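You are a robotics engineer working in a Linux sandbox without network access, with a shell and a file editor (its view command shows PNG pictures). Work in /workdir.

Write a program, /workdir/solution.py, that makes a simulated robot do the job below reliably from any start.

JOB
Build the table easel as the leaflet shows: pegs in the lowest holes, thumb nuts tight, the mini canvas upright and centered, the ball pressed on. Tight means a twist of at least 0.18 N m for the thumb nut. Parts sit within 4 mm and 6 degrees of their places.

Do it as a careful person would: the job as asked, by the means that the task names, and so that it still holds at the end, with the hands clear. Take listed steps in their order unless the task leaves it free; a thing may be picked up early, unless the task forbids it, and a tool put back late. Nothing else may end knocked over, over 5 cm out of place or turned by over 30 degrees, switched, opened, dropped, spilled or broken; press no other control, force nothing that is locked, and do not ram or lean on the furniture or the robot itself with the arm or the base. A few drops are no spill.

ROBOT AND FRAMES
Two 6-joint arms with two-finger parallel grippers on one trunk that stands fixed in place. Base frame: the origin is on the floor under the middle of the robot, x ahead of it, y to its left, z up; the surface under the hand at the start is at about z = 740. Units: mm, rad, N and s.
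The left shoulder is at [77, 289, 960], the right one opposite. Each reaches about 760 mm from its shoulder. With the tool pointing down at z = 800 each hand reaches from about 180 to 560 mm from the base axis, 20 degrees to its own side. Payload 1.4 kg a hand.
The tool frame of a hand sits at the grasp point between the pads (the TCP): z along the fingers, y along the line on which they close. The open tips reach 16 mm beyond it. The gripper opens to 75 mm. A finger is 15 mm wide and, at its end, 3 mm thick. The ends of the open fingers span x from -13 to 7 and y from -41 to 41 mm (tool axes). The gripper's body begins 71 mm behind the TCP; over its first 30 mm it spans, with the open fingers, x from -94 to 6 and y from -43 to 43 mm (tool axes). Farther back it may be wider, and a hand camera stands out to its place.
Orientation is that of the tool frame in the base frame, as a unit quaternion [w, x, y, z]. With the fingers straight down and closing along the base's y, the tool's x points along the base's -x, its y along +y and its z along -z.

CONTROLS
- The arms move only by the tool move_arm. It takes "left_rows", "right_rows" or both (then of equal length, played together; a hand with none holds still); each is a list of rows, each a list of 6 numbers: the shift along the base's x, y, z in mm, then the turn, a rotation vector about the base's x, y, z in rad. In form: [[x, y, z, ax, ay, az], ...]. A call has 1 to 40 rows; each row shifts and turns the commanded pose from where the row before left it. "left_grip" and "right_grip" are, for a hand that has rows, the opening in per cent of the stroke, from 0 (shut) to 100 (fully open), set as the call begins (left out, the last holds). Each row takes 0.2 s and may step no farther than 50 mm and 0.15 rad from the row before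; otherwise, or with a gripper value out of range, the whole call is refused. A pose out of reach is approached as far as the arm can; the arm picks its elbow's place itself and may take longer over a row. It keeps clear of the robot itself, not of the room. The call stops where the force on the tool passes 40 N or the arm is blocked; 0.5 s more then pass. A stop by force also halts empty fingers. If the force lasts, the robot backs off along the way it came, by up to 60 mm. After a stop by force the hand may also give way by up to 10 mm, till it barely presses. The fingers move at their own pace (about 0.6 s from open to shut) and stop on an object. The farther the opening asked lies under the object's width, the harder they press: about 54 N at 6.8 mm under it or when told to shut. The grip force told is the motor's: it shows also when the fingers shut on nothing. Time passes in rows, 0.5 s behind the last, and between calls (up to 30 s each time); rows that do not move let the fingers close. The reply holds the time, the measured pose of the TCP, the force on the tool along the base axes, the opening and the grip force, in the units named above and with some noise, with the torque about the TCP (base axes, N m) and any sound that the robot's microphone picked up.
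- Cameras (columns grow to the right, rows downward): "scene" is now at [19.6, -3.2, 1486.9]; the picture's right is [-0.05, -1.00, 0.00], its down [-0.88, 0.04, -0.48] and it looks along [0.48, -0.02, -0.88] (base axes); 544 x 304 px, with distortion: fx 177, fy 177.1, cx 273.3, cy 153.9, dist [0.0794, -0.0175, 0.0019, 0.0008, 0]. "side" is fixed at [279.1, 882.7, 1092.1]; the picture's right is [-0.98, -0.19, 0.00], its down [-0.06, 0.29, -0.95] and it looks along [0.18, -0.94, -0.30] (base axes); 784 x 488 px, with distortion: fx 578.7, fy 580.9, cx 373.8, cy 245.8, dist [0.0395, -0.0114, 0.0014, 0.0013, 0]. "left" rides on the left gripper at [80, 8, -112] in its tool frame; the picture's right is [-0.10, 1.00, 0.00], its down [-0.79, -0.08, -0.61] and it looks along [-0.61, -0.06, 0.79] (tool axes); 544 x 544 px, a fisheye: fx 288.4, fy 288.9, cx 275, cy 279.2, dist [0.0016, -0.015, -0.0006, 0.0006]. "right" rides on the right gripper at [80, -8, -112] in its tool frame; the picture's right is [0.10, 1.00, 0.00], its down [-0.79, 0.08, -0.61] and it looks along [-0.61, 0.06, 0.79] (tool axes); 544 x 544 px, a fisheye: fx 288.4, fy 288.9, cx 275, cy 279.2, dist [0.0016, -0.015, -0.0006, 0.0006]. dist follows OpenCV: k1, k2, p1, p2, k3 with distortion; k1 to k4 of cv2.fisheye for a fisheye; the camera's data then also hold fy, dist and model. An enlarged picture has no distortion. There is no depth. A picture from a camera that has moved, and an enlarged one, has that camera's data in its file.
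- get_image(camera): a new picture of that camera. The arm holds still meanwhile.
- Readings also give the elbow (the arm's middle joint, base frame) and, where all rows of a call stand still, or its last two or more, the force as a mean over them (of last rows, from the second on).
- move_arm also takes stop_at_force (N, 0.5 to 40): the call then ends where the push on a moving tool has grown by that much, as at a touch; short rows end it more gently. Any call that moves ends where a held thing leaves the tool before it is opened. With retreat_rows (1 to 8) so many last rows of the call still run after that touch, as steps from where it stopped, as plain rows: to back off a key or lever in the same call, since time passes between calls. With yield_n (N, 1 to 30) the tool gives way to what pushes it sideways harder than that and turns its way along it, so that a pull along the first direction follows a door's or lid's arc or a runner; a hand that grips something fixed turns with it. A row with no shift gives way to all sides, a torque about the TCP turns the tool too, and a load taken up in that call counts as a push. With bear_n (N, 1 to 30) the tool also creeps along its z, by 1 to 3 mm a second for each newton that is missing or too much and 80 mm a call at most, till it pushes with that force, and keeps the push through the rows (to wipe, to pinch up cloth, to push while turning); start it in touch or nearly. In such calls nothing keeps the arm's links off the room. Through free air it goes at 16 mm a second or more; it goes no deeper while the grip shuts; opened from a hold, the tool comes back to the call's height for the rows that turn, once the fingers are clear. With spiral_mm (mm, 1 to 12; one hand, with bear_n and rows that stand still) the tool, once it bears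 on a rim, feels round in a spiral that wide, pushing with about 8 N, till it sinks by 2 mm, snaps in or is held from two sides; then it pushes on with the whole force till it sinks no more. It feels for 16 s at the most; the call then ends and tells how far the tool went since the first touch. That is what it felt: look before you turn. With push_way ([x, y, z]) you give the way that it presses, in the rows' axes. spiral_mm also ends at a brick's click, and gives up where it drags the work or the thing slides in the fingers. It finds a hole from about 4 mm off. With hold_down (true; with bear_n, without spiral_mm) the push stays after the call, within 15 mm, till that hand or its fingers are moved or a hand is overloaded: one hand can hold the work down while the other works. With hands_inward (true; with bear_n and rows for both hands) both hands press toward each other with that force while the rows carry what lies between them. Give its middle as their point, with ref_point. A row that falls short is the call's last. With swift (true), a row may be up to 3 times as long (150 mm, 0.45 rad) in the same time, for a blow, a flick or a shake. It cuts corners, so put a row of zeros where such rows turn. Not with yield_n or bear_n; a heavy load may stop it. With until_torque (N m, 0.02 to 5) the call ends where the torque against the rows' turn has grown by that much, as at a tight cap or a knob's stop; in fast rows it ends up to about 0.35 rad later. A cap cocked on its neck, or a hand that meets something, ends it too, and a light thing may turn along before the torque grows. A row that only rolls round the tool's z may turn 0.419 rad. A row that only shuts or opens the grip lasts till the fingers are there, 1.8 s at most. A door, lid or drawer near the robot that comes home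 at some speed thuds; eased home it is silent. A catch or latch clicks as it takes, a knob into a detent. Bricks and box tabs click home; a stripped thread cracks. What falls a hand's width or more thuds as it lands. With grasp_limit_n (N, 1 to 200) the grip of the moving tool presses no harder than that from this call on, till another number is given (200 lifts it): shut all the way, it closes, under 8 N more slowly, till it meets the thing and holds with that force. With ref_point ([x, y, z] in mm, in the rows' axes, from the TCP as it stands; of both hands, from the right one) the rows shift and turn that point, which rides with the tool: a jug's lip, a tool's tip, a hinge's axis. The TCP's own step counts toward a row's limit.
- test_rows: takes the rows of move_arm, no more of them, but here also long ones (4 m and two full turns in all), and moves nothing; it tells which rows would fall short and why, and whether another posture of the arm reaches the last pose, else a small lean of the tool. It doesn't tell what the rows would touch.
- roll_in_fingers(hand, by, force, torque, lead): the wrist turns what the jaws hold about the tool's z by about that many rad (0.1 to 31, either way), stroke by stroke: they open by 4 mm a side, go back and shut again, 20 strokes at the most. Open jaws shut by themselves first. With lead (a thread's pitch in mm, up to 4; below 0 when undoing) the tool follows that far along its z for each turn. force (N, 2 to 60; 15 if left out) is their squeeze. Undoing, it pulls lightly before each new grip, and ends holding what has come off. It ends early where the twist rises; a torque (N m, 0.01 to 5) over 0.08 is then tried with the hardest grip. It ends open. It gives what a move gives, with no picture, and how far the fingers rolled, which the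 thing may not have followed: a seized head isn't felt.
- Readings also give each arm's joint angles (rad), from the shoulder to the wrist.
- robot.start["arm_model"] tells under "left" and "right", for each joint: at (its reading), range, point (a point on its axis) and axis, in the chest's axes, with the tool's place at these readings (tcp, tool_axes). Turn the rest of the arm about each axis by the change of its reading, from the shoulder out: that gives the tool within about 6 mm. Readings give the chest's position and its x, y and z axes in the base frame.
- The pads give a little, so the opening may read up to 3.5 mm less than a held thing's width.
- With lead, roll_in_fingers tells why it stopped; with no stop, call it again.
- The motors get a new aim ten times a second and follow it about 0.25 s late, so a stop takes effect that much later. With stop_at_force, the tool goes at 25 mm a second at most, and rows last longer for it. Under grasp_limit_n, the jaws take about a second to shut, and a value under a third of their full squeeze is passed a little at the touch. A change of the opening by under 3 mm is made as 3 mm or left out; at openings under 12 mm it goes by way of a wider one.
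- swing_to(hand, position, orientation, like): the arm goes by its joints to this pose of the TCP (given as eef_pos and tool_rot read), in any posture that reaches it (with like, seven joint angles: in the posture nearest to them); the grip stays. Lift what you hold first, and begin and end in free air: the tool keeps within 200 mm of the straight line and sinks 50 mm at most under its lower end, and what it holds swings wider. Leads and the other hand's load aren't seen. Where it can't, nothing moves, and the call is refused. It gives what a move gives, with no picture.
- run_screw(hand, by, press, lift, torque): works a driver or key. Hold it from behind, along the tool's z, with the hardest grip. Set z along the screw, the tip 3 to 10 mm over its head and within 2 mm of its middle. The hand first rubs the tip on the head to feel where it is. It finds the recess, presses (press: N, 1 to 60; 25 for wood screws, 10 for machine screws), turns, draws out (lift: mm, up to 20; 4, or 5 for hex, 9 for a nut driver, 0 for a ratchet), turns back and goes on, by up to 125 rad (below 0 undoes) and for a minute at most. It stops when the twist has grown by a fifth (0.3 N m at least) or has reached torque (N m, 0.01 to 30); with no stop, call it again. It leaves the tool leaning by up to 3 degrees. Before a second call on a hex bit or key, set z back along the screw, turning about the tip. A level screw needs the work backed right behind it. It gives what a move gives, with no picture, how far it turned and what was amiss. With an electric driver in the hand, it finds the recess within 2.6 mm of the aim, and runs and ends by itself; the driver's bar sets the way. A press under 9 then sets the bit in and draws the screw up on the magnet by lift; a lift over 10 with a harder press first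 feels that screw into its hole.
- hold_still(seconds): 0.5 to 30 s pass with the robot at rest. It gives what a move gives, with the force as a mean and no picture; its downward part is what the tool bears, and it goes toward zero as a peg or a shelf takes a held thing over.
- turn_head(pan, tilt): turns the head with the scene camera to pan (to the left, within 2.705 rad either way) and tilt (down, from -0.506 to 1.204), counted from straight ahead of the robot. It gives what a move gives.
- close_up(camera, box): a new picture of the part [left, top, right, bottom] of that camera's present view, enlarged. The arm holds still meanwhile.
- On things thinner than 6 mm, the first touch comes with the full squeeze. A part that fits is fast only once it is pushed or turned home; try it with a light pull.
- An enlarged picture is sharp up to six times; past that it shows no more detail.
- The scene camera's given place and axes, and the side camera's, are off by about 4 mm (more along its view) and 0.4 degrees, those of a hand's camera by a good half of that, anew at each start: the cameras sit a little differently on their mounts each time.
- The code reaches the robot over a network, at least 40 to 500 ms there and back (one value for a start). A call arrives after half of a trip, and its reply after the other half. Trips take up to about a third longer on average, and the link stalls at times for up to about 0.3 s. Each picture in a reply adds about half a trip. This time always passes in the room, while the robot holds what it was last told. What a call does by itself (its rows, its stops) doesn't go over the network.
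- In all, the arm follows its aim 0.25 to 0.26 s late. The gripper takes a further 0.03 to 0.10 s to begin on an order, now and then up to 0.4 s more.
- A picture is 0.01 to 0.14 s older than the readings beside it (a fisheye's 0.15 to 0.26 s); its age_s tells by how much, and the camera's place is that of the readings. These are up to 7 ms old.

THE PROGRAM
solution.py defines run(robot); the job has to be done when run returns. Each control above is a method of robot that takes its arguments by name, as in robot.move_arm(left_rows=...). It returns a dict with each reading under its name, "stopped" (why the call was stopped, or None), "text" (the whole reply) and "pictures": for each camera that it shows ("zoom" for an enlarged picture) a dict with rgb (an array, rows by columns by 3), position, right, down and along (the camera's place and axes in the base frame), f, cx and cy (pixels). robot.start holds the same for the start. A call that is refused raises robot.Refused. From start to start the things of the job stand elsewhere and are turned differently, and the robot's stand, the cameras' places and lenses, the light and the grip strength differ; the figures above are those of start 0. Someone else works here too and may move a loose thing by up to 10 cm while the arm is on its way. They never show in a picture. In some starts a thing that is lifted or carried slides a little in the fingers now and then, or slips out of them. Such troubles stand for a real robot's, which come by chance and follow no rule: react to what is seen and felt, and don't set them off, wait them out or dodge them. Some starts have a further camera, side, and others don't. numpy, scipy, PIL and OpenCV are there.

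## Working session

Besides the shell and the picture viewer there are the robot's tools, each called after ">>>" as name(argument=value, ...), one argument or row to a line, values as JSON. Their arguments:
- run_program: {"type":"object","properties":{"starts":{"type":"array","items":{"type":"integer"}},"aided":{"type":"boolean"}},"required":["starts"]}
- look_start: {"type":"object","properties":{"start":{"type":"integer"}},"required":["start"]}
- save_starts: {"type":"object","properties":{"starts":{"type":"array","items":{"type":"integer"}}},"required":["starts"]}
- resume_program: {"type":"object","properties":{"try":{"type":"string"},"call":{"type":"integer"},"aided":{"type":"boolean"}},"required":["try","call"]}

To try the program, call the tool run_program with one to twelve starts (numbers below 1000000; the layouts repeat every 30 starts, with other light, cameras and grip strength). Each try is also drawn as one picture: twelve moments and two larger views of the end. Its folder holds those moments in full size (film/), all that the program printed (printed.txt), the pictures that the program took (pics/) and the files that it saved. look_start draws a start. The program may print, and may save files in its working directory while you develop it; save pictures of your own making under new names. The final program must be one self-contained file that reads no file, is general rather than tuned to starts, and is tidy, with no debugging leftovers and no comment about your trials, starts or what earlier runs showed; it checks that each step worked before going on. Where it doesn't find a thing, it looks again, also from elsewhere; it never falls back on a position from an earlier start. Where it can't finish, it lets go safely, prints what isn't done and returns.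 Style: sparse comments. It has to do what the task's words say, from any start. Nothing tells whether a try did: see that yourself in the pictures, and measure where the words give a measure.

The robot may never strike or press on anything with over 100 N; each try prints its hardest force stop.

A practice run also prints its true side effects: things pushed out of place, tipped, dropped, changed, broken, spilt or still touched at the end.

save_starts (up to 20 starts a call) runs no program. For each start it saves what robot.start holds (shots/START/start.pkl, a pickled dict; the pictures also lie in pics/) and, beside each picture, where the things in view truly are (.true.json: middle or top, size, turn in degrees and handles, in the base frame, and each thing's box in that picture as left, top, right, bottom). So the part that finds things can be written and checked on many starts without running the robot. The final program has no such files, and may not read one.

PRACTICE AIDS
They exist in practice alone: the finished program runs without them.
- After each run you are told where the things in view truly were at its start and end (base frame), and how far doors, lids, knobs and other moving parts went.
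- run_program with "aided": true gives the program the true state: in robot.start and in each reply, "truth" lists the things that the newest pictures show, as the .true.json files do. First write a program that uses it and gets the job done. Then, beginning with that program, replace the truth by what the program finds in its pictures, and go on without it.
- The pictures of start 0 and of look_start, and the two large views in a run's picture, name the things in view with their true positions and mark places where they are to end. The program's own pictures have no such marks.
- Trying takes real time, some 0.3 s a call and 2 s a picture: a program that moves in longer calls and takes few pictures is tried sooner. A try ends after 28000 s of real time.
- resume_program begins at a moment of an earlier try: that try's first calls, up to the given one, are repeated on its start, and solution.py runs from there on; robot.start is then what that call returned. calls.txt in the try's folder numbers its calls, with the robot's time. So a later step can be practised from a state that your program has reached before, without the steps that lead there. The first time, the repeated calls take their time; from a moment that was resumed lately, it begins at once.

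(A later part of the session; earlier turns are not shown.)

```bash
cd /workdir && cat src/h_plan.py src/i_grips.py src/j_bench.py
```

```text
# ---------------------------------------------------------------- room to move

FAR = 45.0
PLATFORM = Node(np.eye(4), shape=Shape(BLACK).box((-100, 170), (-440, 440), (790, 860))
                .box((-80, 40), (-50, 50), (860, 1600)).done())
LIMB_RADII = np.r_[np.full(6, 55.0), np.linspace(52, 42, 7), 38, 38]
BULK_POINTS = np.array([(-44, 0, -130), (-44, 0, -70), (-10, 0, -15), (88, 0, -117), (35, 0, -122)], float)
BULK_RADII = np.array([45.0, 72, 52, 26, 22])


def limb_balls(arm, P, A):
    upper, fore = np.linspace(0, 1, 7)[:6, None], np.linspace(0, 1, 7)[:, None]
    return np.concatenate([P[:, 1:2] * (1 - upper) + P[:, 2:3] * upper, P[:, 2:3] * (1 - fore) + P[:, 3:4] * fore,
                           P[:, 4:5], P[:, 4:5] + 60 * SIDE[arm.hand] * A[:, 4:5]], 1)


def ball_gaps(a, ra, b, rb):
    return (norm(a[:, :, None] - b[:, None], axis=-1) - ra[:, None] - rb).min((1, 2))


def cloud_gaps(points, radii, T, bodies):
    """The least distance between the bodies and a cloud of balls carried along the poses T."""
    best, middle = np.full(len(T), FAR), (points.min(0) + points.max(0)) / 2
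    size, centres = (norm(points - middle, axis=1) + radii).max(), apply(T, [middle])[:, 0]
    for body in bodies:
        back, shape = inv(body.world()), body.shape
        c = apply(back, centres)
        near = np.flatnonzero(norm(np.maximum(0, np.maximum(shape.low - c, c - shape.high)), axis=1) < size + FAR)
        if near.size:
            own = apply(back @ T[near], points)
            boxed = np.maximum(shape.low - own, own - shape.high)
            boxed = np.maximum(np.maximum(boxed[..., 0], boxed[..., 1]), boxed[..., 2]) - radii
            i, j = np.nonzero(boxed < FAR)
            if i.size:
                exact = np.maximum(shape.distance(own[i, j]) - radii[j], boxed[i, j])
                np.minimum.at(best, near[i], exact)
    return best


def table_gaps(points, radii, T):
    return (T[:, 2, :3] @ points.T - radii).min(1) + T[:, 2, 3] - TABLE


def hand_gaps(T, gap, bodies, tip_grace=0.0):
    points = HAND_POINTS + np.outer(HAND_SLIDE * gap, EY)
    best = cloud_gaps(points, HAND_RADII, T, bodies)
    return np.minimum(best, table_gaps(points, HAND_RADII - tip_grace * (points[:, 2] > -12), T))


def part_gaps(kind, T, bodies, table=True):
    points = CLOUDS[kind]
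    best = cloud_gaps(points, np.zeros(len(points)), T, bodies)
    return np.minimum(best, table_gaps(points, 0, T)) if table else best


class Space:
    """What one arm has to keep clear of, as it is now or with the given opening and load."""

    def __init__(self, arm, other, bodies, gap, load=None, other_q=None):
        self.arm, self.gap, self.load = arm, gap, load
        self.bodies = [b for b in bodies if b is not arm.held] + [PLATFORM]
        self.other = None
        if other is not None:
            P, A, T = other.links(other.q[None] if other_q is None else other_q)
            self.other = np.concatenate([limb_balls(other, P, A), apply(T, BULK_POINTS)], 1).reshape(1, -1, 3)
            self.other_radii = np.tile(np.r_[LIMB_RADII, BULK_RADII], len(T)) + 15

    def limbs(self, q):
        P, A, T = self.arm.links(q)
        balls, bulk = limb_balls(self.arm, P, A), apply(T, BULK_POINTS)
        best = np.minimum((balls[..., 2] - LIMB_RADII).min(1) - TABLE,
                          ball_gaps(bulk, BULK_RADII, balls[:, :10], LIMB_RADII[:10]))
        for body in self.bodies:
            own = apply(inv(body.world()), balls[:, 3:])
            boxed = norm(np.maximum(0, np.maximum(body.shape.low - own, own - body.shape.high)), axis=-1)
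            if (boxed - LIMB_RADII[3:]).min() < FAR:
                exact = np.maximum(body.shape.distance(own.reshape(-1, 3)).reshape(boxed.shape), boxed)
                best = np.minimum(best, (exact - LIMB_RADII[3:]).min(1))
        if self.other is not None:
            best = np.minimum(best, ball_gaps(np.concatenate([balls, bulk], 1), np.r_[LIMB_RADII, BULK_RADII],
                                              self.other, self.other_radii))
        if self.load is not None:
            points = apply(T @ self.load[1], CLOUDS[self.load[0]][::6])
            best = np.minimum(best, ball_gaps(points, np.zeros(points.shape[1]), balls[:, :13], LIMB_RADII[:13]))
            if self.other is not None:
                best = np.minimum(best, ball_gaps(points, np.zeros(points.shape[1]), self.other, self.other_radii))
        return best

    def gaps(self, q):
        T = self.arm.links(q)[2]
        best = np.minimum(self.limbs(q), hand_gaps(T, self.gap, self.bodies))
        if self.load is not None:
            best = np.minimum(best, part_gaps(self.load[0], T @ self.load[1], self.bodies))
        return best

    def route(self, goal, margin=25.0, effort=400):
        """Corners of a joint path to the goal; the margin shrinks only near its two ends."""
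        ends = np.array([self.arm.q, goal])
        spare = self.gaps(ends) - 1.5

        def free(a, b):
            q = a + (b - a) * np.linspace(0, 1, int(np.abs(b - a).max() / 0.03) + 2)[1:, None]
            need = np.minimum(margin, (spare + 70 * norm(q[:, None] - ends, axis=-1)).min(1))
            return all((self.gaps(q[k::4]) >= need[k::4]).all() for k in (2, 0, 1, 3) if k < len(q))

        if free(*ends):
            return [goal]
        rng = np.random.default_rng(0)
        low, high = Q_LOW + self.arm.offset + 0.08, Q_HIGH + self.arm.offset - 0.08
        low[2] = 0.55
        trees = [[(ends[0], None)], [(ends[1], None)]]
        for i in range(effort):
            side = i % 2
            aim = ends[0] + rng.uniform() * (goal - ends[0]) + rng.normal(size=6) * rng.uniform(0.15, 0.9)
            aim[1] -= 0.25 * rng.uniform()
            aim = np.clip(aim, low, high)
            twig = min(trees[side], key=lambda t: norm(t[0] - aim))
            aim = twig[0] + (aim - twig[0]) * min(1.0, rng.uniform(0.3, 1.5) / norm(aim - twig[0]))
            if not free(twig[0], aim):
                continue
            trees[side].append((aim, twig))
            meet = min(trees[1 - side], key=lambda t: norm(t[0] - aim))
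            if free(aim, meet[0]):
                halves = [[], []]
                for half, twig in ((halves[side], trees[side][-1]), (halves[1 - side], meet)):
                    while twig is not None:
                        half.append(twig[0])
                        twig = twig[1]
                corners, path = halves[0][::-1] + halves[1], [0]
                while path[-1] < len(corners) - 1:
                    at = path[-1]
                    path.append(next(j for j in range(len(corners) - 1, at, -1)
                                     if j == at + 1 or free(corners[at], corners[j])))
                return [corners[j] for j in path[1:]]
        return None


# ---------------------------------------------------------------- where parts are held and where they go

PAD = 8.0
ALL_ROUND = [rot(EZ * a) @ EY for a in np.arange(12) * math.pi / 12]

# Pad point, closing direction, width and dislike, all in the part's own axes.
GRIPS = {
    "base": [(apply(BEAM, (x, 0, -9)), BEAM[:3, 1], 34, abs(x) / 30) for x in (-35, 0, 35)]
    + [((k * 94, 15, 13), EX, 22, 4) for k in (-1, 1)] + [((0, 68.5, 12), EY, 22, 4)],
    "upright": [((0, 0, z), y, 16, (z - 72) / 60) for z in (72, 95, 125) for y in (EX, EY)],
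    "peg": [((0, 0, z), y, 14, 0) for z in (3, 6.5) for y in ALL_ROUND[::2]] + [((0, 0, 19), EZ, 38, 3)],
    "ledge": [((x, 0, 12), EY, 56, (x / 36) ** 2) for x in (-90, -44, 0, 44, 90)]
    + [((x, 15, 10), EZ, 20, 2) for x in (-40, 0, 40)],
    "rail": [((x, 0, 8), y, w, abs(x) / 30) for x in (-55, -25, 0, 25, 55) for y, w in ((EY, 29), (EZ, 16))],
    "nut": [((0, 0, 11), y, 26, 0) for y in ALL_ROUND] + [((0, 0, 7), EZ, 14, 2)],
    "mast": [((0, 0, z), y, w, abs(z - 128) / 60) for z in (128, 185, 210) for y, w in ((EX, 22), (EY, 12))],
    "canvas": [((x, 0, 133), EY, 18, abs(x) / 35) for x in (-80, -55, -33, 0, 33, 55, 80)],
    "clamp": [((0, y, 19), EX, 50, (y / 24) ** 2) for y in (-23, -12, 0, 12, 23)]
    + [((x, 0, 19), EY, 58, 1 + abs(x) / 18) for x in (-18, 0, 18)] + [((0, -12, 17), EZ, 20, 2)],
    "ball": [((0, 0, 11), y, 26, 0) for y in ALL_ROUND],
}


def grips_for(thing, rough):
    """Tool poses in the part's axes as the fingers come in and once they are shut, with widths and dislikes."""
    T = thing.world()
    down, found = -T[2, :3], []
    skews, pitches = [(0, 0)], np.arange(-8, 9) * 7.5
    if rough:
        pitches = np.r_[pitches, np.outer((-1, 1), (41, 47.5, 50, 55)).ravel()]
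        skews += [(k * a, 0) for k in (-1, 1) for a in (12, 24, 32, 40)[:4 if thing.kind == "canvas" else 2]]
        skews += [(0, k * 22) for k in (-1, 1) if thing.kind != "canvas"]
    for point, y, width, dislike in GRIPS[thing.kind]:
        if abs(down @ y) > 0.3:
            continue
        z = unit(down - (down @ y) * np.asarray(y))
        for pitch in pitches * DEG:
            for k in (-1, 1):
                shut = frame(point, rot(np.asarray(y) * pitch) @ z, k * np.asarray(y))
                for lean, twist in skews:
                    skew = pose(R=rot(np.cross(y, z) * lean * DEG) @ rot(z * twist * DEG))
                    coming = shift(*point) @ skew @ inv(shift(*point)) @ shut
                    found.append((coming, shut, width, dislike + abs(pitch) + (abs(lean) + abs(twist)) / 5))
    if not found:
        raise Trouble(f"the {thing.kind} lies so that it can't be taken")
    coming, shut, width, dislike = (np.array(v) for v in zip(*found))
    tips = [(x, y, PAD) for x in (-6, 6) for y in (-1, 1)] * np.c_[np.ones(len(width)), width / 2 + 6,
                                                                   np.ones(len(width))][:, None]
    lowest = apply(T @ coming, tips)[..., 2].min(1) - TABLE
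    back = np.maximum(0, 2 - lowest) / np.maximum(-(T @ coming)[:, 2, 2], 0.1)
    for G in (coming, shut):
        G[:, :3, 3] -= G[:, :3, 2] * (PAD + back[:, None])
    rest = HAND_POINTS[:, 2] < -12
    ok = (back < 9) & (table_gaps(HAND_POINTS[rest], HAND_RADII[rest], T @ coming) > 3)
    return coming[ok], shut[ok], width[ok], (dislike + back / 4)[ok]


CAPTURE = dict(upright=1.7, peg=1.3, ledge=2, rail=1.1, nut=1, mast=2.5, canvas=1.6, clamp=2, ball=1.2)


class Seat:
    """A part's place on the easel: its equivalent poses in the beam's axes, and the straight way in.

    mouths are the distances from the seat at which its leading point (beam axes, when seated) enters something;
    play is how loosely it sits, about that point.
    """

    def __init__(self, kind, T, turns, lead, mouths, play, travel=None, out=EZ, side=0):
        self.kind, self.lead, self.mouths, self.play = kind, np.array(lead, float), mouths, play
        self.travel, self.out, self.side, self.capture = travel or mouths[0], out, side, CAPTURE[kind]
        self.span = 110 if kind in ("ledge", "rail", "canvas") else 0
        self.poses = np.array([T @ turn(EZ, 2 * math.pi * i / turns) for i in range(turns)])
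        self.ways = np.stack([moved(self.poses, out * s) for s in np.linspace(0, self.travel + 8, 4)], 1)


def easel_seats():
    hole, shoulder, stud, dowel = (z - SOCKET_DEPTH for z in (42, 148.4, 176, 256))
    ledge, rail_top, foot = hole + 7, shoulder + 16, -SOCKET_DEPTH
    sides = list(enumerate((-SOCKET_X, SOCKET_X)))
    return ([Seat("upright", shift(x, 0, foot), 2, (x, 0, foot), [SOCKET_DEPTH], (0.15, 0.15, 0.4, 0.7, 0.7, 1), side=i)
             for i, x in sides]
            + [Seat("peg", shift(x, -21.2, hole) @ turn(EX, -math.pi / 2), 36, (x, 16.8, hole), [24.8],
                    (0.3, 0.3, 1.5, 1.5, 1.5, 0), out=-EY, side=i) for i, x in sides]
            + [Seat("ledge", shift(0, -LEDGE_HOLES, ledge), 1, (0, 0, ledge), [shoulder - ledge],
                    (0.7, 0.7, 0.7, 2.5, 0.4, 0.5), stud - ledge),
               Seat("rail", shift(0, 0, shoulder), 2, (0, 0, shoulder), [stud - shoulder], (1.2, 1.5, 0.4, 1, 0.3, 0.7))]
            + [Seat("nut", shift(x, 0, rail_top), 24, (x, 0, rail_top), [stud - rail_top], (1, 1.5, 1.5, 1, 1, 0), side=i)
               for i, x in sides]
            + [Seat("mast", shift(0, 0, foot), 2, (0, 0, foot), [z - foot for z in (rail_top, ledge + 20, 0)],
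                    (0.2, 0.2, 0.5, 0.6, 0.5, 0.8)),
               Seat("canvas", shift(0, -24.5, ledge + 12), 1, (0, -24.5, ledge + 12), [8], (2, 1.5, 0.6, 2, 0.3, 0.7)),
               Seat("clamp", shift(0, -CLAMP_HOLE, ledge + 155), 1, (0, 0, ledge + 162), [dowel - 8.5 - ledge - 162, 7],
                    (1.5, 2, 1.5, 2, 1, 2), dowel - ledge - 155),
               Seat("ball", shift(0, 0, dowel - 8.5), 24, (0, 0, dowel - 8.5), [8.5], (1.5, 2, 1.5, 0, 0, 0))])


SEATS = easel_seats()


# ---------------------------------------------------------------- the workbench as the robot knows it

class Trouble(Exception):
    pass


def lying_play(T, across, angle):
    """Play of a thing that can only slide and spin on the table."""
    return np.kron(np.eye(2), T[:3, :3].T)[:, [0, 1, 5]] * (across, across, angle * DEG)


def new_thing(kind, T, across=3.0, angle=2.0):
    thing = Node(T, shape=SHAPES[kind]).put(T, play=lying_play(T, across, angle))
    thing.kind, thing.doubted, thing.taken_from = kind, False, T
    return thing


def middle(thing):
    return apply(thing.world(), thing.shape.centre)


class Bench:
    def __init__(self, robot):
        self.robot, self.things, self.fixtures, self.reserved, self.failed_grips = robot, [], [], [], []
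        self.edge = self.ends = self.head = self.tiles = self.overview_views = self.holder_home = None
        self.arms = [Arm(robot, hand) for hand in SIDE]
        self.rng = np.random.default_rng(1)

    def of_kind(self, kind):
        return [t for t in self.things if t.kind == kind]

    def base(self):
        return self.of_kind("base")[0]

    def other(self, arm):
        return self.arms[1 - self.arms.index(arm)]

    def space(self, arm, gap=None):
        load = None if arm.held is None else (arm.held.kind, arm.held.local())
        return Space(arm, self.other(arm), self.things + self.fixtures, arm.gap if gap is None else gap, load)

    def go(self, arm, q, gap=None, margins=(25, 12, 5)):
        space = self.space(arm, None if gap is None else max(gap, arm.gap))
        for margin in margins:
            corners = space.route(q, margin)
            if corners:
                arm.follow(corners, gap)
                if arm.stopped:
                    raise Trouble(f"the {arm.hand} arm was stopped: {arm.stopped}")
                return
        raise Trouble(f"no free way for the {arm.hand} arm")

    def park(self, arm):
        if np.abs(arm.q - PARKED - arm.offset).max() > 0.1:
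            self.go(arm, PARKED + arm.offset)

    def hands(self):
        return [part for arm in self.arms for part in (arm.fingers, arm.body)]

    def fit(self, arm, views, targets, reach, rounds=3):
        return Fit(views, targets, self.things + self.hands(), reach, rounds)

    def in_sight(self, view, things):
        seen = apply(inv(view.node.world()), [middle(t) for t in things])
        return [t for t, p in zip(things, seen) if p[2] > 0.62 * norm(p) and norm(p) < 550]

    def aim_camera(self, arm):
        """Finds how the camera sits on its mount from where the fingers show."""
        view = arm.full_view
        for _ in range(3):
            fit = Fit([view], [arm.fingers], reach=11, rounds=4)
            if fit.quality(arm.fingers) > 0.7:
                fit.keep(arm.lens)
                break
            arm.lens.x[:] = 0
            arm.follow([PARKED + self.rng.uniform(-0.4, 0.4) * np.eye(6)[5]])
            view = arm.snap()
            arm.tool.loosen()
        arm.lens.loosen()

    def viewpoints(self, arm, point, count, near, far, rise=1.0):
        """Random joint angles from which the hand's camera sees the point."""
        rng = self.rng
        away = np.c_[rng.normal(size=(count, 2)), np.full(count, rise)]
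        away /= norm(away, axis=1, keepdims=True)
        angles = np.c_[np.arctan2(-away[:, 1], -away[:, 0]), np.arccos(-away[:, 2]), rng.uniform(0, 7, count)]
        aside = np.c_[-rng.uniform(0.25, 0.6, count), rng.uniform(-0.4, 0.4, count)]
        C = np.tile(np.eye(4), (count, 1, 1))
        C[:, :3, :3] = (Rotation.from_euler("ZYZ", angles) * Rotation.from_euler("XY", aside)).as_matrix()
        C[:, :3, 3] = point + away * rng.uniform(near, far, (count, 1))
        q, room = arm.joints(C @ inv(arm.lens.T))
        return q[room > 0.15]

    def calibrate(self, arm):
        """Learns the arm's errors by looking at the larger parts from the most telling postures."""
        base = self.of_kind("base")[0]
        marks = [t for t in self.things if t.kind in ("base", "ledge", "rail", "mast", "upright")]
        good = 0
        for _ in range(20):
            mark = base if good < 5 else min(marks, key=lambda t: self.rng.uniform(0, 250) - SIDE[arm.hand] * middle(t)[1])
            q = self.viewpoints(arm, middle(mark), 500, 220, 380)[:60]
            q = q[self.space(arm).gaps(q) >= FAR] if len(q) else q
            if not len(q):
                continue
            J = arm.slopes(q) / (np.sqrt(np.diag(SCATTER)))[:, None]
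            gain = np.linalg.slogdet(np.eye(6) + J @ arm.cov @ np.swapaxes(J, 1, 2))[1]
            self.go(arm, q[np.argmax(gain - 0.6 * np.abs(q - arm.q).max(1))], margins=(FAR - 1, 30))
            view = arm.snap()
            doubt = 4 * math.sqrt(np.trace(arm.tool.play[:3] @ arm.tool.play[:3].T)) + 3
            self.fit(arm, [view], [mark], min(45, 1.5 * doubt), 2)
            seen = self.in_sight(view, self.things)
            fit = self.fit(arm, [view], seen, 7)
            log("calibrate", arm.hand, mark.kind, round(doubt, 1), [(t.kind, round(float(fit.quality(t)), 2)) for t in seen],
                arm.tool.play @ arm.tool.x / MM_DEG)
            if fit.quality(mark) > 0.6:
                for t in seen:
                    if t.x.size and fit.quality(t) > 0.6:
                        fit.keep(t)
                arm.learn(fit)
                good += 1
            for t in seen:
                t.x[:] = 0
            if good == 8:
                return
        if good < 3:
            raise Trouble(f"the {arm.hand} hand's camera can't make out the parts")
```

```bash
cd /workdir && cat src/k_handle.py
```

```text
# ---------------------------------------------------------------- taking and putting down

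NEVER = 1e3
HOVER = 50.0


def strain(value, ample, least):
    """A cost that grows as a margin shrinks from ample to least."""
    return np.where(value < least, NEVER, 4 * (np.maximum(0, ample - value) / (ample - least)) ** 2)


def skew_of(coming, shut):
    return np.arccos(np.clip((coming[..., :3, 1] * shut[..., :3, 1]).sum(-1), -1, 1))


def opening(coming, shut, width):
    return np.minimum(75.0, width + 15 + 8 * np.round(5 * skew_of(coming, shut)))


class Plan:
    def __init__(self, cost, arm, coming, shut, width, goal):
        self.cost, self.arm, self.coming, self.shut, self.width, self.goal = cost, arm, coming, shut, width, goal
        self.gap = float(opening(coming, shut, width))


class Handler(Surveyor):
    def reach_cost(self, arm, T):
        """The cost of runs of tool poses (last axis but two) for the arm's joints."""
        q, room = arm.joints(T)
        jump = np.abs(np.diff(q, axis=-2)).max((-1, -2)) > 0.9
        return strain(room.min(-1), 0.25, 0.03) + NEVER * jump

    def room_cost(self, arm, T, gaps, bodies, least=1):
        """The cost of runs of tool poses for what they pass close to."""
        cost = np.zeros(len(T))
        for gap in np.unique(gaps):
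            runs = T[gaps == gap]
            flat = runs.reshape(-1, 4, 4)
            clear = np.minimum(hand_gaps(flat, gap, bodies + [PLATFORM], 5),
                               Space(arm, None, bodies, gap).limbs(arm.joints(flat)[0]) + 4)
            cost[gaps == gap] = strain(clear.reshape(len(runs), -1).min(1), 7, least)
        return cost

    def approach(self, T):
        """Tool poses on the way down to grips T."""
        away = -0.6 * T[..., :3, 2] + 0.4 * EZ
        return np.stack([moved(T, away * s) for s in (0, 20, HOVER)], -3)

    def pick_costs(self, arm, thing, coming, gaps, cost, bodies=None):
        """What grips cost for taking a part; those that can't beat the best found count as impossible."""
        T, found = thing.world(), np.full(len(cost), NEVER)
        runs = self.approach(T @ coming)
        cost = cost + self.reach_cost(arm, runs)
        for failed in self.failed_grips:
            d = gap_between(failed, runs[:, 0])
            cost += 5 * ((norm(d[:, :3], axis=1) < 25) & (norm(d[:, 3:], axis=1) < 0.4))
        bodies = [t for t in bodies or self.things if t is not thing] + self.fixtures
        order = np.argsort(cost)[:(cost < NEVER).sum()]
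        for k in np.split(order, range(120, len(order), 120)):
            if not k.size or found.min() < cost[k[0]] + 1:
                break
            found[k] = cost[k] + self.room_cost(arm, runs[k], gaps[k], bodies)
            wide = gaps[k].min() if thing.kind == "base" else 75
            found[k] += strain(hand_gaps(runs[k, 0], wide, [Node(T, shape=thing.shape)], NEVER), 4, 0)
            for step, beyond in ((1, 20), (2, HOVER)):
                sight_line = np.linspace(arm.lens.T[:3, 3], beyond * EZ, 16)
                found[k] += 7 * (cloud_gaps(sight_line, np.zeros(16), runs[k, step], bodies + [PLATFORM]) < 2)
        return found

    def taking_cost(self, thing, bodies=None):
        coming, shut, width, dislike = grips_for(thing, True)
        return min(self.pick_costs(arm, thing, coming, opening(coming, shut, width), dislike, bodies).min()
                   for arm in self.arms)

    def spots(self, thing, T=None):
        """Free places on the table and how cramped they are, with the part lying as it does now or as at T."""
        T = thing.world() if T is None else T
        T = moved(T, -apply(T, thing.shape.centre) * (1, 1, 0))
        bodies = [t for t in self.things if t is not thing] + self.fixtures + self.reserved
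        spots, clear = np.zeros((0, 4, 4)), np.zeros(0)
        for _ in range(12):
            places = self.rng.uniform((self.edge + 30, -450, 0), (600, 560, 2 * math.pi), (600, 3))
            more = np.array([shift(x, y) @ turn(EZ, a) @ T for x, y, a in places])
            covered = apply(more, CLOUDS[thing.kind][::4])
            border = np.minimum(covered[..., :2].min(1) - (self.edge, self.ends[0]), self.ends[1] - covered[..., 1:2].max(1))
            more = more[border.min(1) > (70 if thing.kind in ("peg", "ball") else 10)]
            gaps = part_gaps(thing.kind, more, bodies, table=False)
            spots, clear = np.concatenate([spots, more[gaps > 10]]), np.r_[clear, gaps[gaps > 10]]
            if len(spots) > 200:
                break
        if not len(spots):
            raise Trouble(f"there is no room to put the {thing.kind} down")
        return spots, strain(clear, FAR, 10) / 2

    def look_at(self, arm, thing, reach, either_way=False):
        """Finds a lying part exactly; with either_way it may also lie end for end."""
        T, centre = thing.world(), middle(thing)
        view = arm.snap(centre + (thing.shape.radius + reach + 8) * OCTAHEDRON)
        rivals = [T, shift(*centre) @ turn(EZ, math.pi) @ shift(*-centre) @ T][:1 + either_way]
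        likeness = []
        for rival in rivals + [None]:
            if rival is None:
                best = int(np.argmax(likeness))
                if best == len(rivals) - 1:
                    break
            arm.loosen()
            start = rivals[best] if rival is None else rival
            thing.put(start, play=lying_play(start, reach / 3, reach * 15 / thing.shape.radius + 1))
            self.fit(arm, [view], [thing], reach, 2)
            fit = self.fit(arm, [view], [thing], 4, 2)
            likeness.append(fit.likeness(thing) + 0.02 * (rival is T))
        log("look", thing.kind, round(fit.quality(thing), 2), np.round(likeness, 2), thing.play @ thing.x / MM_DEG, arm.tool.play @ arm.tool.x / MM_DEG)
        if fit.quality(thing) < 0.55:
            show(fit, [view])
            thing.put(T).doubted = True
            raise Trouble(f"the {thing.kind} isn't where it was")
        fit.keep(thing)
        arm.learn(fit)
        if best:
            raise Trouble(f"the {thing.kind} lies the other way round")

    def check_hold(self, arm):
        """Finds how the part sits in the fingers."""
        thing = arm.held
        if arm.gap > 2:
            view = arm.snap(apply(arm.T, (10, 0, 10) + min(thing.shape.radius + 25, 110) * OCTAHEDRON))
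            arm.tool.loosen()
            for slip in (2, 7, 16):
                self.hold(arm, thing, inv(thing.T), slip)
                self.fit(arm, [view], [thing], 3 * slip, 2)
                fit = self.fit(arm, [view], [thing], 3, 2)
                log("hold", thing.kind, round(fit.quality(thing), 2), thing.play @ thing.x / MM_DEG, arm.gap)
                if fit.quality(thing) > 0.72 - 0.012 * slip:
                    fit.keep(thing)
                    return
            show(fit, [view])
            thing.x[:] = 0
        raise Trouble(f"the {thing.kind} isn't in the fingers as it should be")

    def hold(self, arm, thing, shut, slip=2.0):
        """Hangs the part on the tool; the pads leave it little play across themselves."""
        spread = (slip, 0.4, slip, 1.2, 1.5 * slip, 1.2) * MM_DEG
        thing.put(inv(shut), arm.tool).loosen(np.kron(np.eye(2), shut[:3, :3]) * spread, apply(shut, (0, 0, PAD)))
        arm.held = thing

    def pick(self, thing, plan):
        arm = plan.arm
        self.park(self.other(arm))
        self.failed_grips.append(thing.world() @ plan.coming)
        self.go(arm, arm.joints(self.approach(thing.world() @ plan.coming)[-1])[0], plan.gap)
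        self.look_at(arm, thing, 14, thing.kind in ("mast", "upright", "ledge", "clamp", "peg"))
        arm.slide(self.approach(thing.world() @ plan.coming)[1], trust=0.4)
        self.look_at(arm, thing, 5)
        arm.slide(thing.world() @ plan.coming, 6, stop_at_force=14)
        log("at grip", gap_between(thing.world() @ plan.coming, arm.T) / MM_DEG, arm.stopped, arm.force)
        if norm(gap_between(thing.world() @ plan.coming, arm.T)[:3]) > 7:
            raise Trouble(f"the fingers don't get down to the {thing.kind}")
        thing.taken_from = thing.world()
        if thing.kind == "canvas":
            self.unrack(thing, plan)
        else:
            self.close_on(thing, plan)
            arm.slide(moved(arm.T, 22 * EZ), 8)
        self.check_hold(arm)
        self.failed_grips.pop()

    def close_on(self, thing, plan):
        arm = plan.arm
        arm.set_gap(0)
        log("shut", arm.gap, plan.width, arm.force)
        if abs(arm.gap + 1 - plan.width) > 3.5:
            arm.set_gap(plan.gap)
            raise Trouble(f"the fingers missed the {thing.kind}")
        self.hold(arm, thing, plan.shut)

    def unrack(self, thing, plan):
        """Tips the canvas flat between the pads, and draws it near enough to lift it straight out of its holder."""
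        def first_in_reach(poses, rise):
            runs = np.array([[P @ shift(z=z) @ plan.shut for z in (0, rise)] for P in poses])
            return poses[np.minimum(arm.joints(runs)[1].min(1), 0.1).argmax()]

        arm, T, far = plan.arm, thing.world(), np.sign(plan.coming[1, 2].round(2))
        holder, edge = self.of_kind("holder")[0], shift(0, -35 * far, -6)
        tipped = first_in_reach([T @ edge @ turn(EX, far * a * DEG) @ inv(edge) for a in range(30)], 0)
        drawn = first_in_reach([T @ shift(y=-far * s) for s in range(0, 160, 4)], 42)
        log("UNRACK", far, gap_between(T, tipped) / MM_DEG, gap_between(T, drawn)[:3])
        arm.slide(tipped @ plan.shut, 6)
        self.close_on(thing, plan)
        if self.holder_home is None:
            self.holder_home = holder.world()
        holder.put(drawn @ inv(T) @ holder.world())
        for step in (shift(0, -6 * far, 2), shift(z=2), shift(z=42)):
            arm.slide(drawn @ step @ plan.shut, 6, trust=0)

    def lane(self):
        """The strip of table over which the canvas may have to be drawn."""
        T = self.of_kind("holder")[0].world()
        y = min(apply(inv(T), [arm.links(arm.q)[0][0] for arm in self.arms]), key=norm)[1]
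        return Node(T, shape=Shape(GREY).box((-118, 118), (0, np.sign(y) * max(45, abs(y) - 475)), (0, 60)).done())

    def restore_holder(self):
        """Pushes the canvas holder back to where it stood, with the tips of the open fingers."""
        holder, home = self.of_kind("holder")[0], self.holder_home
        for _ in range(3):
            d = gap_between(holder.world(), home)
            log("HOLDER", d / MM_DEG)
            if norm(d[:2]) < 22 and abs(d[5]) < 15 * DEG:
                return
            way = np.sign(d[:3] @ home[:3, 1]) * EY
            tips = np.array([frame(-41 * way + 14 * EZ, rot(np.cross(way, EZ) * a * DEG) @ -EZ, k * EX) @ shift(z=-16)
                             for a in (20, 30, 40, 48) for k in (-1, 1)])
            above = shift(*(40 * EZ - 15 * way))
            runs = np.stack([T @ tips for T in (holder.world() @ above, holder.world() @ shift(*-12 * way), home)], 1)
            bodies = [t for t in self.things if t is not holder] + self.fixtures
            costs = [self.reach_cost(arm, runs) + self.room_cost(arm, runs, np.full(len(runs), 70), bodies)
                     + strain(hand_gaps(runs[:, 1], 70, [holder]), 14, 3) for arm in self.arms]
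            a, g = np.unravel_index(np.argmin(costs), np.shape(costs))
            arm = self.arms[a]
            if costs[a][g] >= NEVER:
                break
            self.park(self.other(arm))
            self.go(arm, arm.joints(runs[g, 0])[0], 70)
            self.look_at(arm, holder, 25)
            arm.slide(holder.world() @ shift(*-12 * way) @ tips[g], 8)
            arm.slide(home @ tips[g], 6, stop_at_force=18)
            holder.put(arm.T @ inv(tips[g]) @ shift(*-way * 2))
            holder.put(shift(*holder.T[:2, 3], TABLE) @ turn(EZ, yaw_of(holder.T)))
            arm.slide(holder.world() @ above @ tips[g], 8)
            self.look_at(arm, holder, 15)
        raise Trouble("the canvas holder isn't back in its place")

    def withdraw(self, arm, ways=()):
        """Backs the hand out in a straight line, as far as it takes to have room."""
        space, steps, best = self.space(arm), np.arange(0, 161, 8.0), (-NEVER, None)
        for way in (*ways, -arm.T[:3, 2], EZ, unit(EZ - arm.T[:3, 2])):
            run = np.array([moved(arm.T, way * s) for s in steps])
            q, room = arm.joints(run)
            clear = space.gaps(q)
            fine = np.cumprod((room > 0.02) & (clear > min(2, clear[0] - 1))).astype(bool)
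            merit = np.where(fine, np.minimum(clear, 22) - steps / 40 + np.minimum(steps, 32) / 8, -NEVER)
            best = max(best, (merit.max(), run[merit.argmax()]), key=lambda b: b[0])
        if best[1] is not None:
            arm.slide(best[1], 8)

    def let_go(self, arm, parent=None):
        """Takes the strain off the arm, and opens in two steps so that nothing is sent rolling."""
        thing, T, width = arm.held, arm.held.world(), arm.gap
        arm.slide(arm.T, rest=0, trust=0)
        for more in (5, 13):
            arm.set_gap(min(75, width + more))
        arm.held = None
        return thing.put(T if parent is None else inv(parent.world()) @ T, parent)

    def put_down(self, arm, T):
        thing = arm.held
        self.go(arm, arm.joints(moved(T, 25 * EZ) @ inv(thing.local()))[0])
        self.check_hold(arm)
        arm.slide(moved(T, 6 * EZ) @ inv(thing.local()), rest=0, trust=0.4)
        arm.slide(moved(T, -1 * EZ) @ inv(thing.local()), 3, stop_at_force=12, trust=0)
        log("put", arm.stopped, arm.force, gap_between(T, thing.world()) / MM_DEG)
        self.let_go(arm).put(T, play=lying_play(T, 3, 3))
        self.withdraw(arm)

    def transfer_plan(self, thing, spots, spot_costs, rough=True):
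        """The best grip that takes a part from where it lies to one of the spots."""
        coming, shut, width, dislike = grips_for(thing, rough)
        bodies, plans = [t for t in self.things if t is not thing] + self.fixtures, []
        for arm in self.arms:
            runs = self.approach(spots[:, None] @ shut)
            there = self.reach_cost(arm, runs) + spot_costs[:, None]
            here = self.pick_costs(arm, thing, coming, opening(coming, shut, width), dislike + there.min(0)) - there.min(0)
            total = here + there
            s, g = np.unravel_index(np.argsort(total, axis=None)[:150], total.shape)
            s, g = s[total[s, g] < NEVER / 2], g[total[s, g] < NEVER / 2]
            cost = total[s, g] + self.room_cost(arm, runs[s, g], np.minimum(75, width[g] + 13), bodies)
            plans += [Plan(c, arm, coming[j], shut[j], width[j], spots[i]) for c, i, j in zip(cost, s, g) if c < NEVER]
        return min(plans, key=lambda p: p.cost, default=None)

    def seat_costs(self, arm, seat, thing, shut, width, beam, least=1):
        """For each grip, the cost of the best of the seat's poses, and that pose."""
        runs = beam @ seat.ways[None] @ shut[:, None, None]
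        cost = self.reach_cost(arm, runs)
        g, p = np.nonzero(cost < NEVER)
        bodies = [t for t in self.things if t is not thing] + self.fixtures
        cost[g, p] += self.room_cost(arm, runs[g, p], np.minimum(75, width[g] + 10), bodies, least)
        return cost.min(1), seat.poses[cost.argmin(1)]
```

```bash
cd /workdir && cat src/l_mate.py
```

```text
# ---------------------------------------------------------------- putting parts together

RIVALS = (0, 3, 6, 9, 12)


class Fitter(Handler):
    def __init__(self, robot):
        super().__init__(robot)
        self.seated, self.fastened, self.eye, self.site, self.at_seat = {}, set(), None, None, None

    def beam(self):
        return self.base().world() @ BEAM

    def guide(self, seat):
        """The beam's frame as the parts that carry this seat hand it on."""
        def via(kind, side=0):
            host = next(s for s in self.seated if s.kind == kind and s.side == side)
            return self.seated[host].world() @ inv(host.poses[0])

        beam = self.beam()
        if seat.kind == "peg":
            return via("upright", seat.side)
        if seat.kind == "nut":
            T = via("upright", seat.side)
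            return T @ shift(z=apply(inv(T) @ via("rail"), seat.lead)[2] - seat.lead[2])
        if seat.kind in ("ledge", "rail"):
            a, b = (apply(via("upright", i), (x, 0, 135)) for i, x in enumerate((-SOCKET_X, SOCKET_X)))
            up = unit((a + b) / 2 - beam[:3, 3])
            return frame((a + b) / 2 - 135 * up, up, np.cross(up, b - a))
        if seat.kind == "mast":
            return frame(beam[:3, 3], apply(via("rail"), (0, 0, 135)) - beam[:3, 3], beam[:3, 1])
        if seat.kind == "canvas":
            return moved(beam, apply(via("ledge"), seat.lead) - apply(beam, seat.lead))
        return beam if seat.kind == "upright" else via("mast")

    def tool_at(self, arm, seat, P, height, aside=np.zeros(3)):
        return self.guide(seat) @ moved(P, seat.out * height + aside) @ inv(arm.held.local())

    def offset(self, thing, seat, P):
        """How far the part's leading point is from its seat, and the part's turn, in the beam's axes."""
        now = inv(self.guide(seat)) @ thing.world() @ inv(P)
        return np.r_[apply(now, seat.lead) - seat.lead, rotvec(now[:3, :3])]

    def height(self, seat):
        return self.offset(self.seated[seat], seat, seat.poses[0])[:3] @ seat.out

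    def settle(self, seat, height=None):
        """Hangs a seated part on the base with the play of its joint; a given height is only a guess."""
        thing, base, P = self.seated[seat], self.base(), seat.poses[0]
        play, d = np.array(seat.play, float), np.kron(np.eye(2), P[:3, :3].T) @ self.offset(thing, seat, P)
        if height is not None:
            play[2], d[2] = 3, 0
        thing.put(inv(base.world()) @ self.guide(seat) @ moved(P, seat.out * (height or 0)), base)
        thing.loosen(play, apply(inv(P), seat.lead))
        thing.x = np.clip(d[play > 0] / (play * MM_DEG)[play > 0], -3, 3)

    def find_vantage(self, eye, space, spot, line_of_sight, groups, screens, limbs, span):
        """Brings a hand's camera to where it sees each group of parts around a spot, across a line of sight."""
        q = self.viewpoints(eye, spot, 4000, 190, 330, 0.5)
        if not len(q):
            return False
        C = eye.links(q)[2] @ eye.lens.T
        rays = spot - C[:, :3, 3]
        far = norm(rays, axis=1)
        merit = norm(np.cross(rays, line_of_sight), axis=1) / far - far / 600 - 0.05 * np.abs(q - eye.q).max(1)
        order = np.argsort(-merit)[:400]
        order = order[space.gaps(q[order]) > 28][:60]
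        marks = [np.vstack([apply(T, CLOUDS[kind]) for kind, T in group]) for group in groups]
        marks = [m[np.argsort(np.maximum(norm(m - spot, axis=1), span * self.rng.uniform(size=len(m))))[:50]]
                 for m in marks]
        for i in order:
            own_fingers = Node(C[i] @ inv(eye.lens.T), shape=eye.fingers.shape)
            shares = [seen_share(C[i], m, screens + [own_fingers], limbs) for m in marks]
            merit[i] += 4 * min(0.4, *shares) + sum(shares) / 2
        for i in sorted(order, key=lambda i: -merit[i])[:4]:
            corners = self.space(eye).route(q[i], 22, 150)
            if corners:
                eye.follow(corners)
                log("eye", len(q), len(order), round(merit[i], 2), round(far[i]), rays[i] / far[i], line_of_sight)
                return True
        return False

    def easel(self):
        return [self.base(), *self.seated.values()]

    def post_eye(self, arm, seat, P, height):
        """Lets the other hand's camera watch the joint from aside."""
        eye, thing = self.other(arm), arm.held
        spot = apply(self.guide(seat), seat.lead + seat.out * height)
        tools = np.array([self.tool_at(arm, seat, P, h) for h in np.linspace(0, seat.travel + 20, 4)])
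        at_work = self.tool_at(arm, seat, P, height + 4)
        stand_ins = [Node(T @ thing.local(), shape=thing.shape) for T in (*tools, at_work)]
        others = [t for t in self.things if t is not thing]
        space = Space(eye, arm, others + stand_ins + self.fixtures, eye.gap, other_q=arm.joints(tools)[0])
        groups = [[(thing.kind, stand_ins[-1].T)], [(t.kind, t.world()) for t in self.easel()]]
        screens = others + stand_ins[-1:] + [Node(at_work, shape=s) for s in (arm.fingers.shape, HAND_BODY)]
        limbs = limb_balls(arm, *arm.links(arm.joints(at_work[None])[0])[:2])[0]
        line_of_sight = unit(spot - (at_work @ arm.lens.T)[:3, 3])
        found = self.find_vantage(eye, space, spot, line_of_sight, groups, screens, limbs, seat.span)
        self.eye = eye if found else None

    def dismiss_eye(self):
        if self.eye:
            self.park(self.eye)
        self.eye = None

    def watch(self, arm, seat, thing, height, reach, rivals=()):
        """Measures the part against the easel with the hands' cameras; rivals are other heights that it may be at."""
        def refit(guess):
            self.settle(seat, guess)
            return self.fit(arm, views, targets, 3, 2)

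        spot, arms = apply(self.guide(seat), seat.lead + seat.out * height), [a for a in (arm, self.eye) if a]
        wanted = np.vstack([spot + max(62, seat.span + 5) * OCTAHEDRON, middle(thing) + 20 * OCTAHEDRON])
        views, base = [a.snap(wanted) for a in arms], self.base()
        before = [(t, t.local()) for t in self.easel()]
        base.put(base.local(), play=lying_play(base.local(), reach / 3, reach / 6))
        for s, t in self.seated.items():
            self.settle(s, self.height(s) if t is thing else None)
        if thing is arm.held:
            self.hold(arm, thing, inv(thing.local()), reach / 6)
        targets = list(dict.fromkeys([thing, *self.easel()]))
        fit = self.fit(arm, views, targets, reach)
        if rivals:
            guesses = [self.height(seat)] + [h for h in rivals if abs(h - self.height(seat)) > 2]
            likeness = [refit(h).likeness(thing) for h in guesses]
            log("   rivals", np.array(guesses), np.array(likeness))
            fit = refit(guesses[np.argmax(likeness)])
        good = fit.quality(thing) > 0.4 and max(fit.quality(t) for t in targets if t is not thing) > 0.5
        log("   watch", seat.kind, [(t.kind, round(float(fit.quality(t)), 2)) for t in targets], [a.tool.play @ a.tool.x / MM_DEG for a in arms])
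        show(fit, views)
        if good:
            for t in targets:
                fit.keep(t)
            for a in arms:
                a.learn(fit, False)
            return fit.quality(thing)
        for node in fit.nodes:
            node.x[:] = 0
        for t, T in before:
            t.put(T, t.parent)
        return 0.0

    def sight(self, arm, seat, P, height, reach=5.0, aside=0):
        """How far the held part is beside its way in, and how far out from its seat."""
        if arm.gap < 2:
            raise Trouble(f"the {seat.kind} has slipped from the fingers")
        if not (self.watch(arm, seat, arm.held, height, reach) or self.watch(arm, seat, arm.held, height, 3 * reach)):
            raise Trouble(f"the {seat.kind} can't be made out at the easel")
        d = self.offset(arm.held, seat, P)
        log(" sight", d / MM_DEG, "at", height, arm.force)
        out = d[:3] @ seat.out
        swing = SOCKET_X * abs(d[5]) if seat.kind in ("ledge", "rail") else 0
        return norm(d[:3] - out * seat.out - aside) + swing, out

    def stir(self, arm, seat, P, height, aside, radius):
        """Circles the hand while it presses the part toward that height."""
        u, v = np.eye(3)[seat.out == 0]
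        arm.trace([self.tool_at(arm, seat, P, height, aside + radius * math.sin(a / 4) * (math.cos(a) * u + math.sin(a) * v))
                   for a in np.linspace(0, 4 * math.pi, 23)], trust=0)

    def thread(self, arm, seat, P, mouth):
        """Gets the held part's leading end into a mouth; the run-up takes the slack out of the joints."""
        aside, way = np.zeros(3), self.guide(seat)[:3, :3] @ seat.out
        for attempt in range(5):
            for height in (12, 8, 4.5):
                arm.slide(self.tool_at(arm, seat, P, mouth + height, aside), 5, 1, trust=0.6)
            for height in (3, 2.2, 1.5):
                if self.sight(arm, seat, P, mouth, 5, aside)[0] < seat.capture * (1.2 - height / 5):
                    break
                arm.slide(self.tool_at(arm, seat, P, mouth + height, aside), 5, 1, trust=0.6)
            arm.slide(self.tool_at(arm, seat, P, mouth - 4, aside), 3, 1, trust=0.5, pushing=way)
            if self.sight(arm, seat, P, mouth, 7)[1] < mouth - 2:
                return
            log("STIR")
            self.stir(arm, seat, P, mouth - 5, aside, seat.capture + 1.5)
            if self.sight(arm, seat, P, mouth, 7)[1] < mouth - 2:
                return
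            log("MISS")
            arm.slide(self.tool_at(arm, seat, P, mouth + 17), 5, 0, trust=0)
            aside = unit(np.cross(seat.out, self.rng.normal(size=3))) * 0.35 * attempt
        raise Trouble(f"the {seat.kind} doesn't go in")

    def send_home(self, arm, seat, P):
        """Pushes the part in by short steps that keep the hand on its line, and stirs it where it jams."""
        way, d = self.guide(seat)[:3, :3] @ seat.out, self.offset(arm.held, seat, P)[:3]
        out = d @ seat.out
        aside = (d - out * seat.out) * (seat.play[0] < 0.5)
        for height in np.linspace(out, -1.5, int(np.clip(out / 5, 0, 5)) + 2)[1:]:
            arm.slide(self.tool_at(arm, seat, P, height, aside), 4, 1, trust=0.6, pushing=way)
        for beyond in (3, 5, 7):
            if self.sight(arm, seat, P, 8, 7)[1] < 1.3:
                return
            log("JAM")
            self.stir(arm, seat, P, -beyond, aside, beyond / 2 + 0.5)

    def find_seated(self, arm, seat, rivals=()):
        """Measures a part that has been put in, and tells how well it was seen."""
        thing = self.seated[seat]
        quality = self.watch(arm, seat, thing, 10, 6, rivals) or self.watch(arm, seat, thing, 10, 16, rivals)
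        if not quality:
            thing.doubted = True
            raise Trouble(f"the {thing.kind} isn't to be seen in its place")
        log(" seated", self.offset(thing, seat, seat.poses[0]) / MM_DEG)
        return quality

    def inspect(self, seat):
        """Looks at a seated part from aside, with whichever hand gets a good view."""
        thing, spot = self.seated[seat], apply(self.guide(seat), seat.lead + 10 * seat.out)
        groups = [[(thing.kind, thing.world())], [(t.kind, t.world()) for t in self.easel() if t is not thing]]
        for arm in sorted(self.arms, key=lambda a: norm(a.T[:3, 3] - spot)):
            self.park(self.other(arm))
            if self.find_vantage(arm, self.space(arm), spot, self.guide(seat)[:3, :3] @ seat.out, groups, self.things,
                                 np.zeros((0, 3)), seat.span):
                if max(self.watch(arm, seat, thing, 10, reach, RIVALS) for reach in (12, 5)) > 0.6:
                    log(" inspected", seat.kind, self.offset(thing, seat, seat.poses[0]) / MM_DEG)
                    return True
        return False

    def release(self, arm, seat, P):
        thing = arm.held
        self.let_go(arm, self.base())
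        thing.put(thing.local() @ inv(P) @ seat.poses[0], self.base())
        self.seated[seat] = thing

    def grip_table(self, seat, thing, rough):
        """The part's grips, and for each arm what they cost at the seat, with the pose to seat it in."""
        coming, shut, width, dislike = grips_for(thing, rough)
        firm, which = np.unique(np.c_[shut.reshape(-1, 16), width].round(4), axis=0, return_inverse=True)
        which = which.ravel()
        for arm in self.arms:
            cost, goals = self.seat_costs(arm, seat, thing, firm[:, :16].reshape(-1, 4, 4), firm[:, 16], self.beam())
            yield arm, coming, shut, width, cost[which] + dislike, goals[which]

    def racked(self, thing):
        return thing.kind == "canvas" and norm(thing.world()[:3, 3] - self.of_kind("holder")[0].world()[:3, 3]) < 30

    def direct_plan(self, seat, thing):
        plans = []
        for arm, coming, shut, width, cost, goals in self.grip_table(seat, thing, self.racked(thing)):
            cost = self.pick_costs(arm, thing, coming, opening(coming, shut, width), cost)
            i = cost.argmin()
            plans.append(Plan(cost[i], arm, coming[i], shut[i], width[i], goals[i]))
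        return min(plans, key=lambda p: p.cost)

    def staged_plan(self, seat, thing):
        """Moves the part to a spot from which it can be seated."""
        spots, crowding = self.spots(thing)
        onward = np.full(len(spots), NEVER)
        for arm, coming, shut, width, cost, _ in self.grip_table(seat, thing, False):
            g = np.argsort(cost)[:30]
            total = cost[g] + self.reach_cost(arm, self.approach(spots[:, None] @ coming[g]))
            s = np.argsort(total.min(1))[:120]
            best = g[total[s].argmin(1)]
            bodies = [t for t in self.things if t is not thing] + self.fixtures
            room = self.room_cost(arm, self.approach(spots[s] @ coming[best]), np.minimum(75, width[best] + 15), bodies)
            onward[s] = np.minimum(onward[s], total[s].min(1) + room)
        good = np.argsort(onward + crowding)[:60]
        return self.transfer_plan(thing, spots[good], (onward + crowding)[good])

    def loose(self, kind):
        return [t for t in self.of_kind(kind) if t.parent is None]

    def fetch(self, seat):
        """Takes a part for the seat in a grip that can seat it, laying it elsewhere first if need be."""
        for moves in range(4):
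            loose = self.loose(seat.kind)
            if not loose:
                raise Trouble(f"the {seat.kind} can't be found")
            plan, thing = min(((self.direct_plan(seat, t), t) for t in loose), key=lambda p: p[0].cost)
            log("DIRECT", seat.kind, plan.arm.hand, round(plan.cost, 2), plan.shut[:3].round(2).tolist())
            if plan.cost > 4 + 3 * moves and not self.racked(thing):
                staged = [(self.staged_plan(seat, t), t) for t in loose]
                first, part = min(staged, key=lambda p: p[0].cost if p[0] else NEVER)
                log("STAGED", first and (first.arm.hand, round(first.cost, 2), first.goal[:3, 3]))
                if first and first.cost + 2 + 3 * moves < plan.cost:
                    self.pick(part, first)
                    self.put_down(first.arm, first.goal)
                    continue
            if plan.cost >= NEVER:
                break
            self.pick(thing, plan)
            return plan.arm
        raise Trouble(f"no grip gets the {seat.kind} to its place")


def seen_share(C, points, bodies, limbs):
    """The share of the points that a camera at C has in plain view."""
    own = apply(inv(C), points)
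    depth = norm(own, axis=1)
    rays, balls = own / depth[:, None], apply(inv(C), limbs)
    along = np.clip(rays @ balls.T, 0, depth[:, None])
    hidden = (norm(rays[:, None] * along[..., None] - balls, axis=-1) < LIMB_RADII[:len(limbs)]).any(1)
    return ((first_hit(bodies, C, rays)[0] > depth - 2) & ~hidden & (rays[:, 2] > 0.65)).mean()
```

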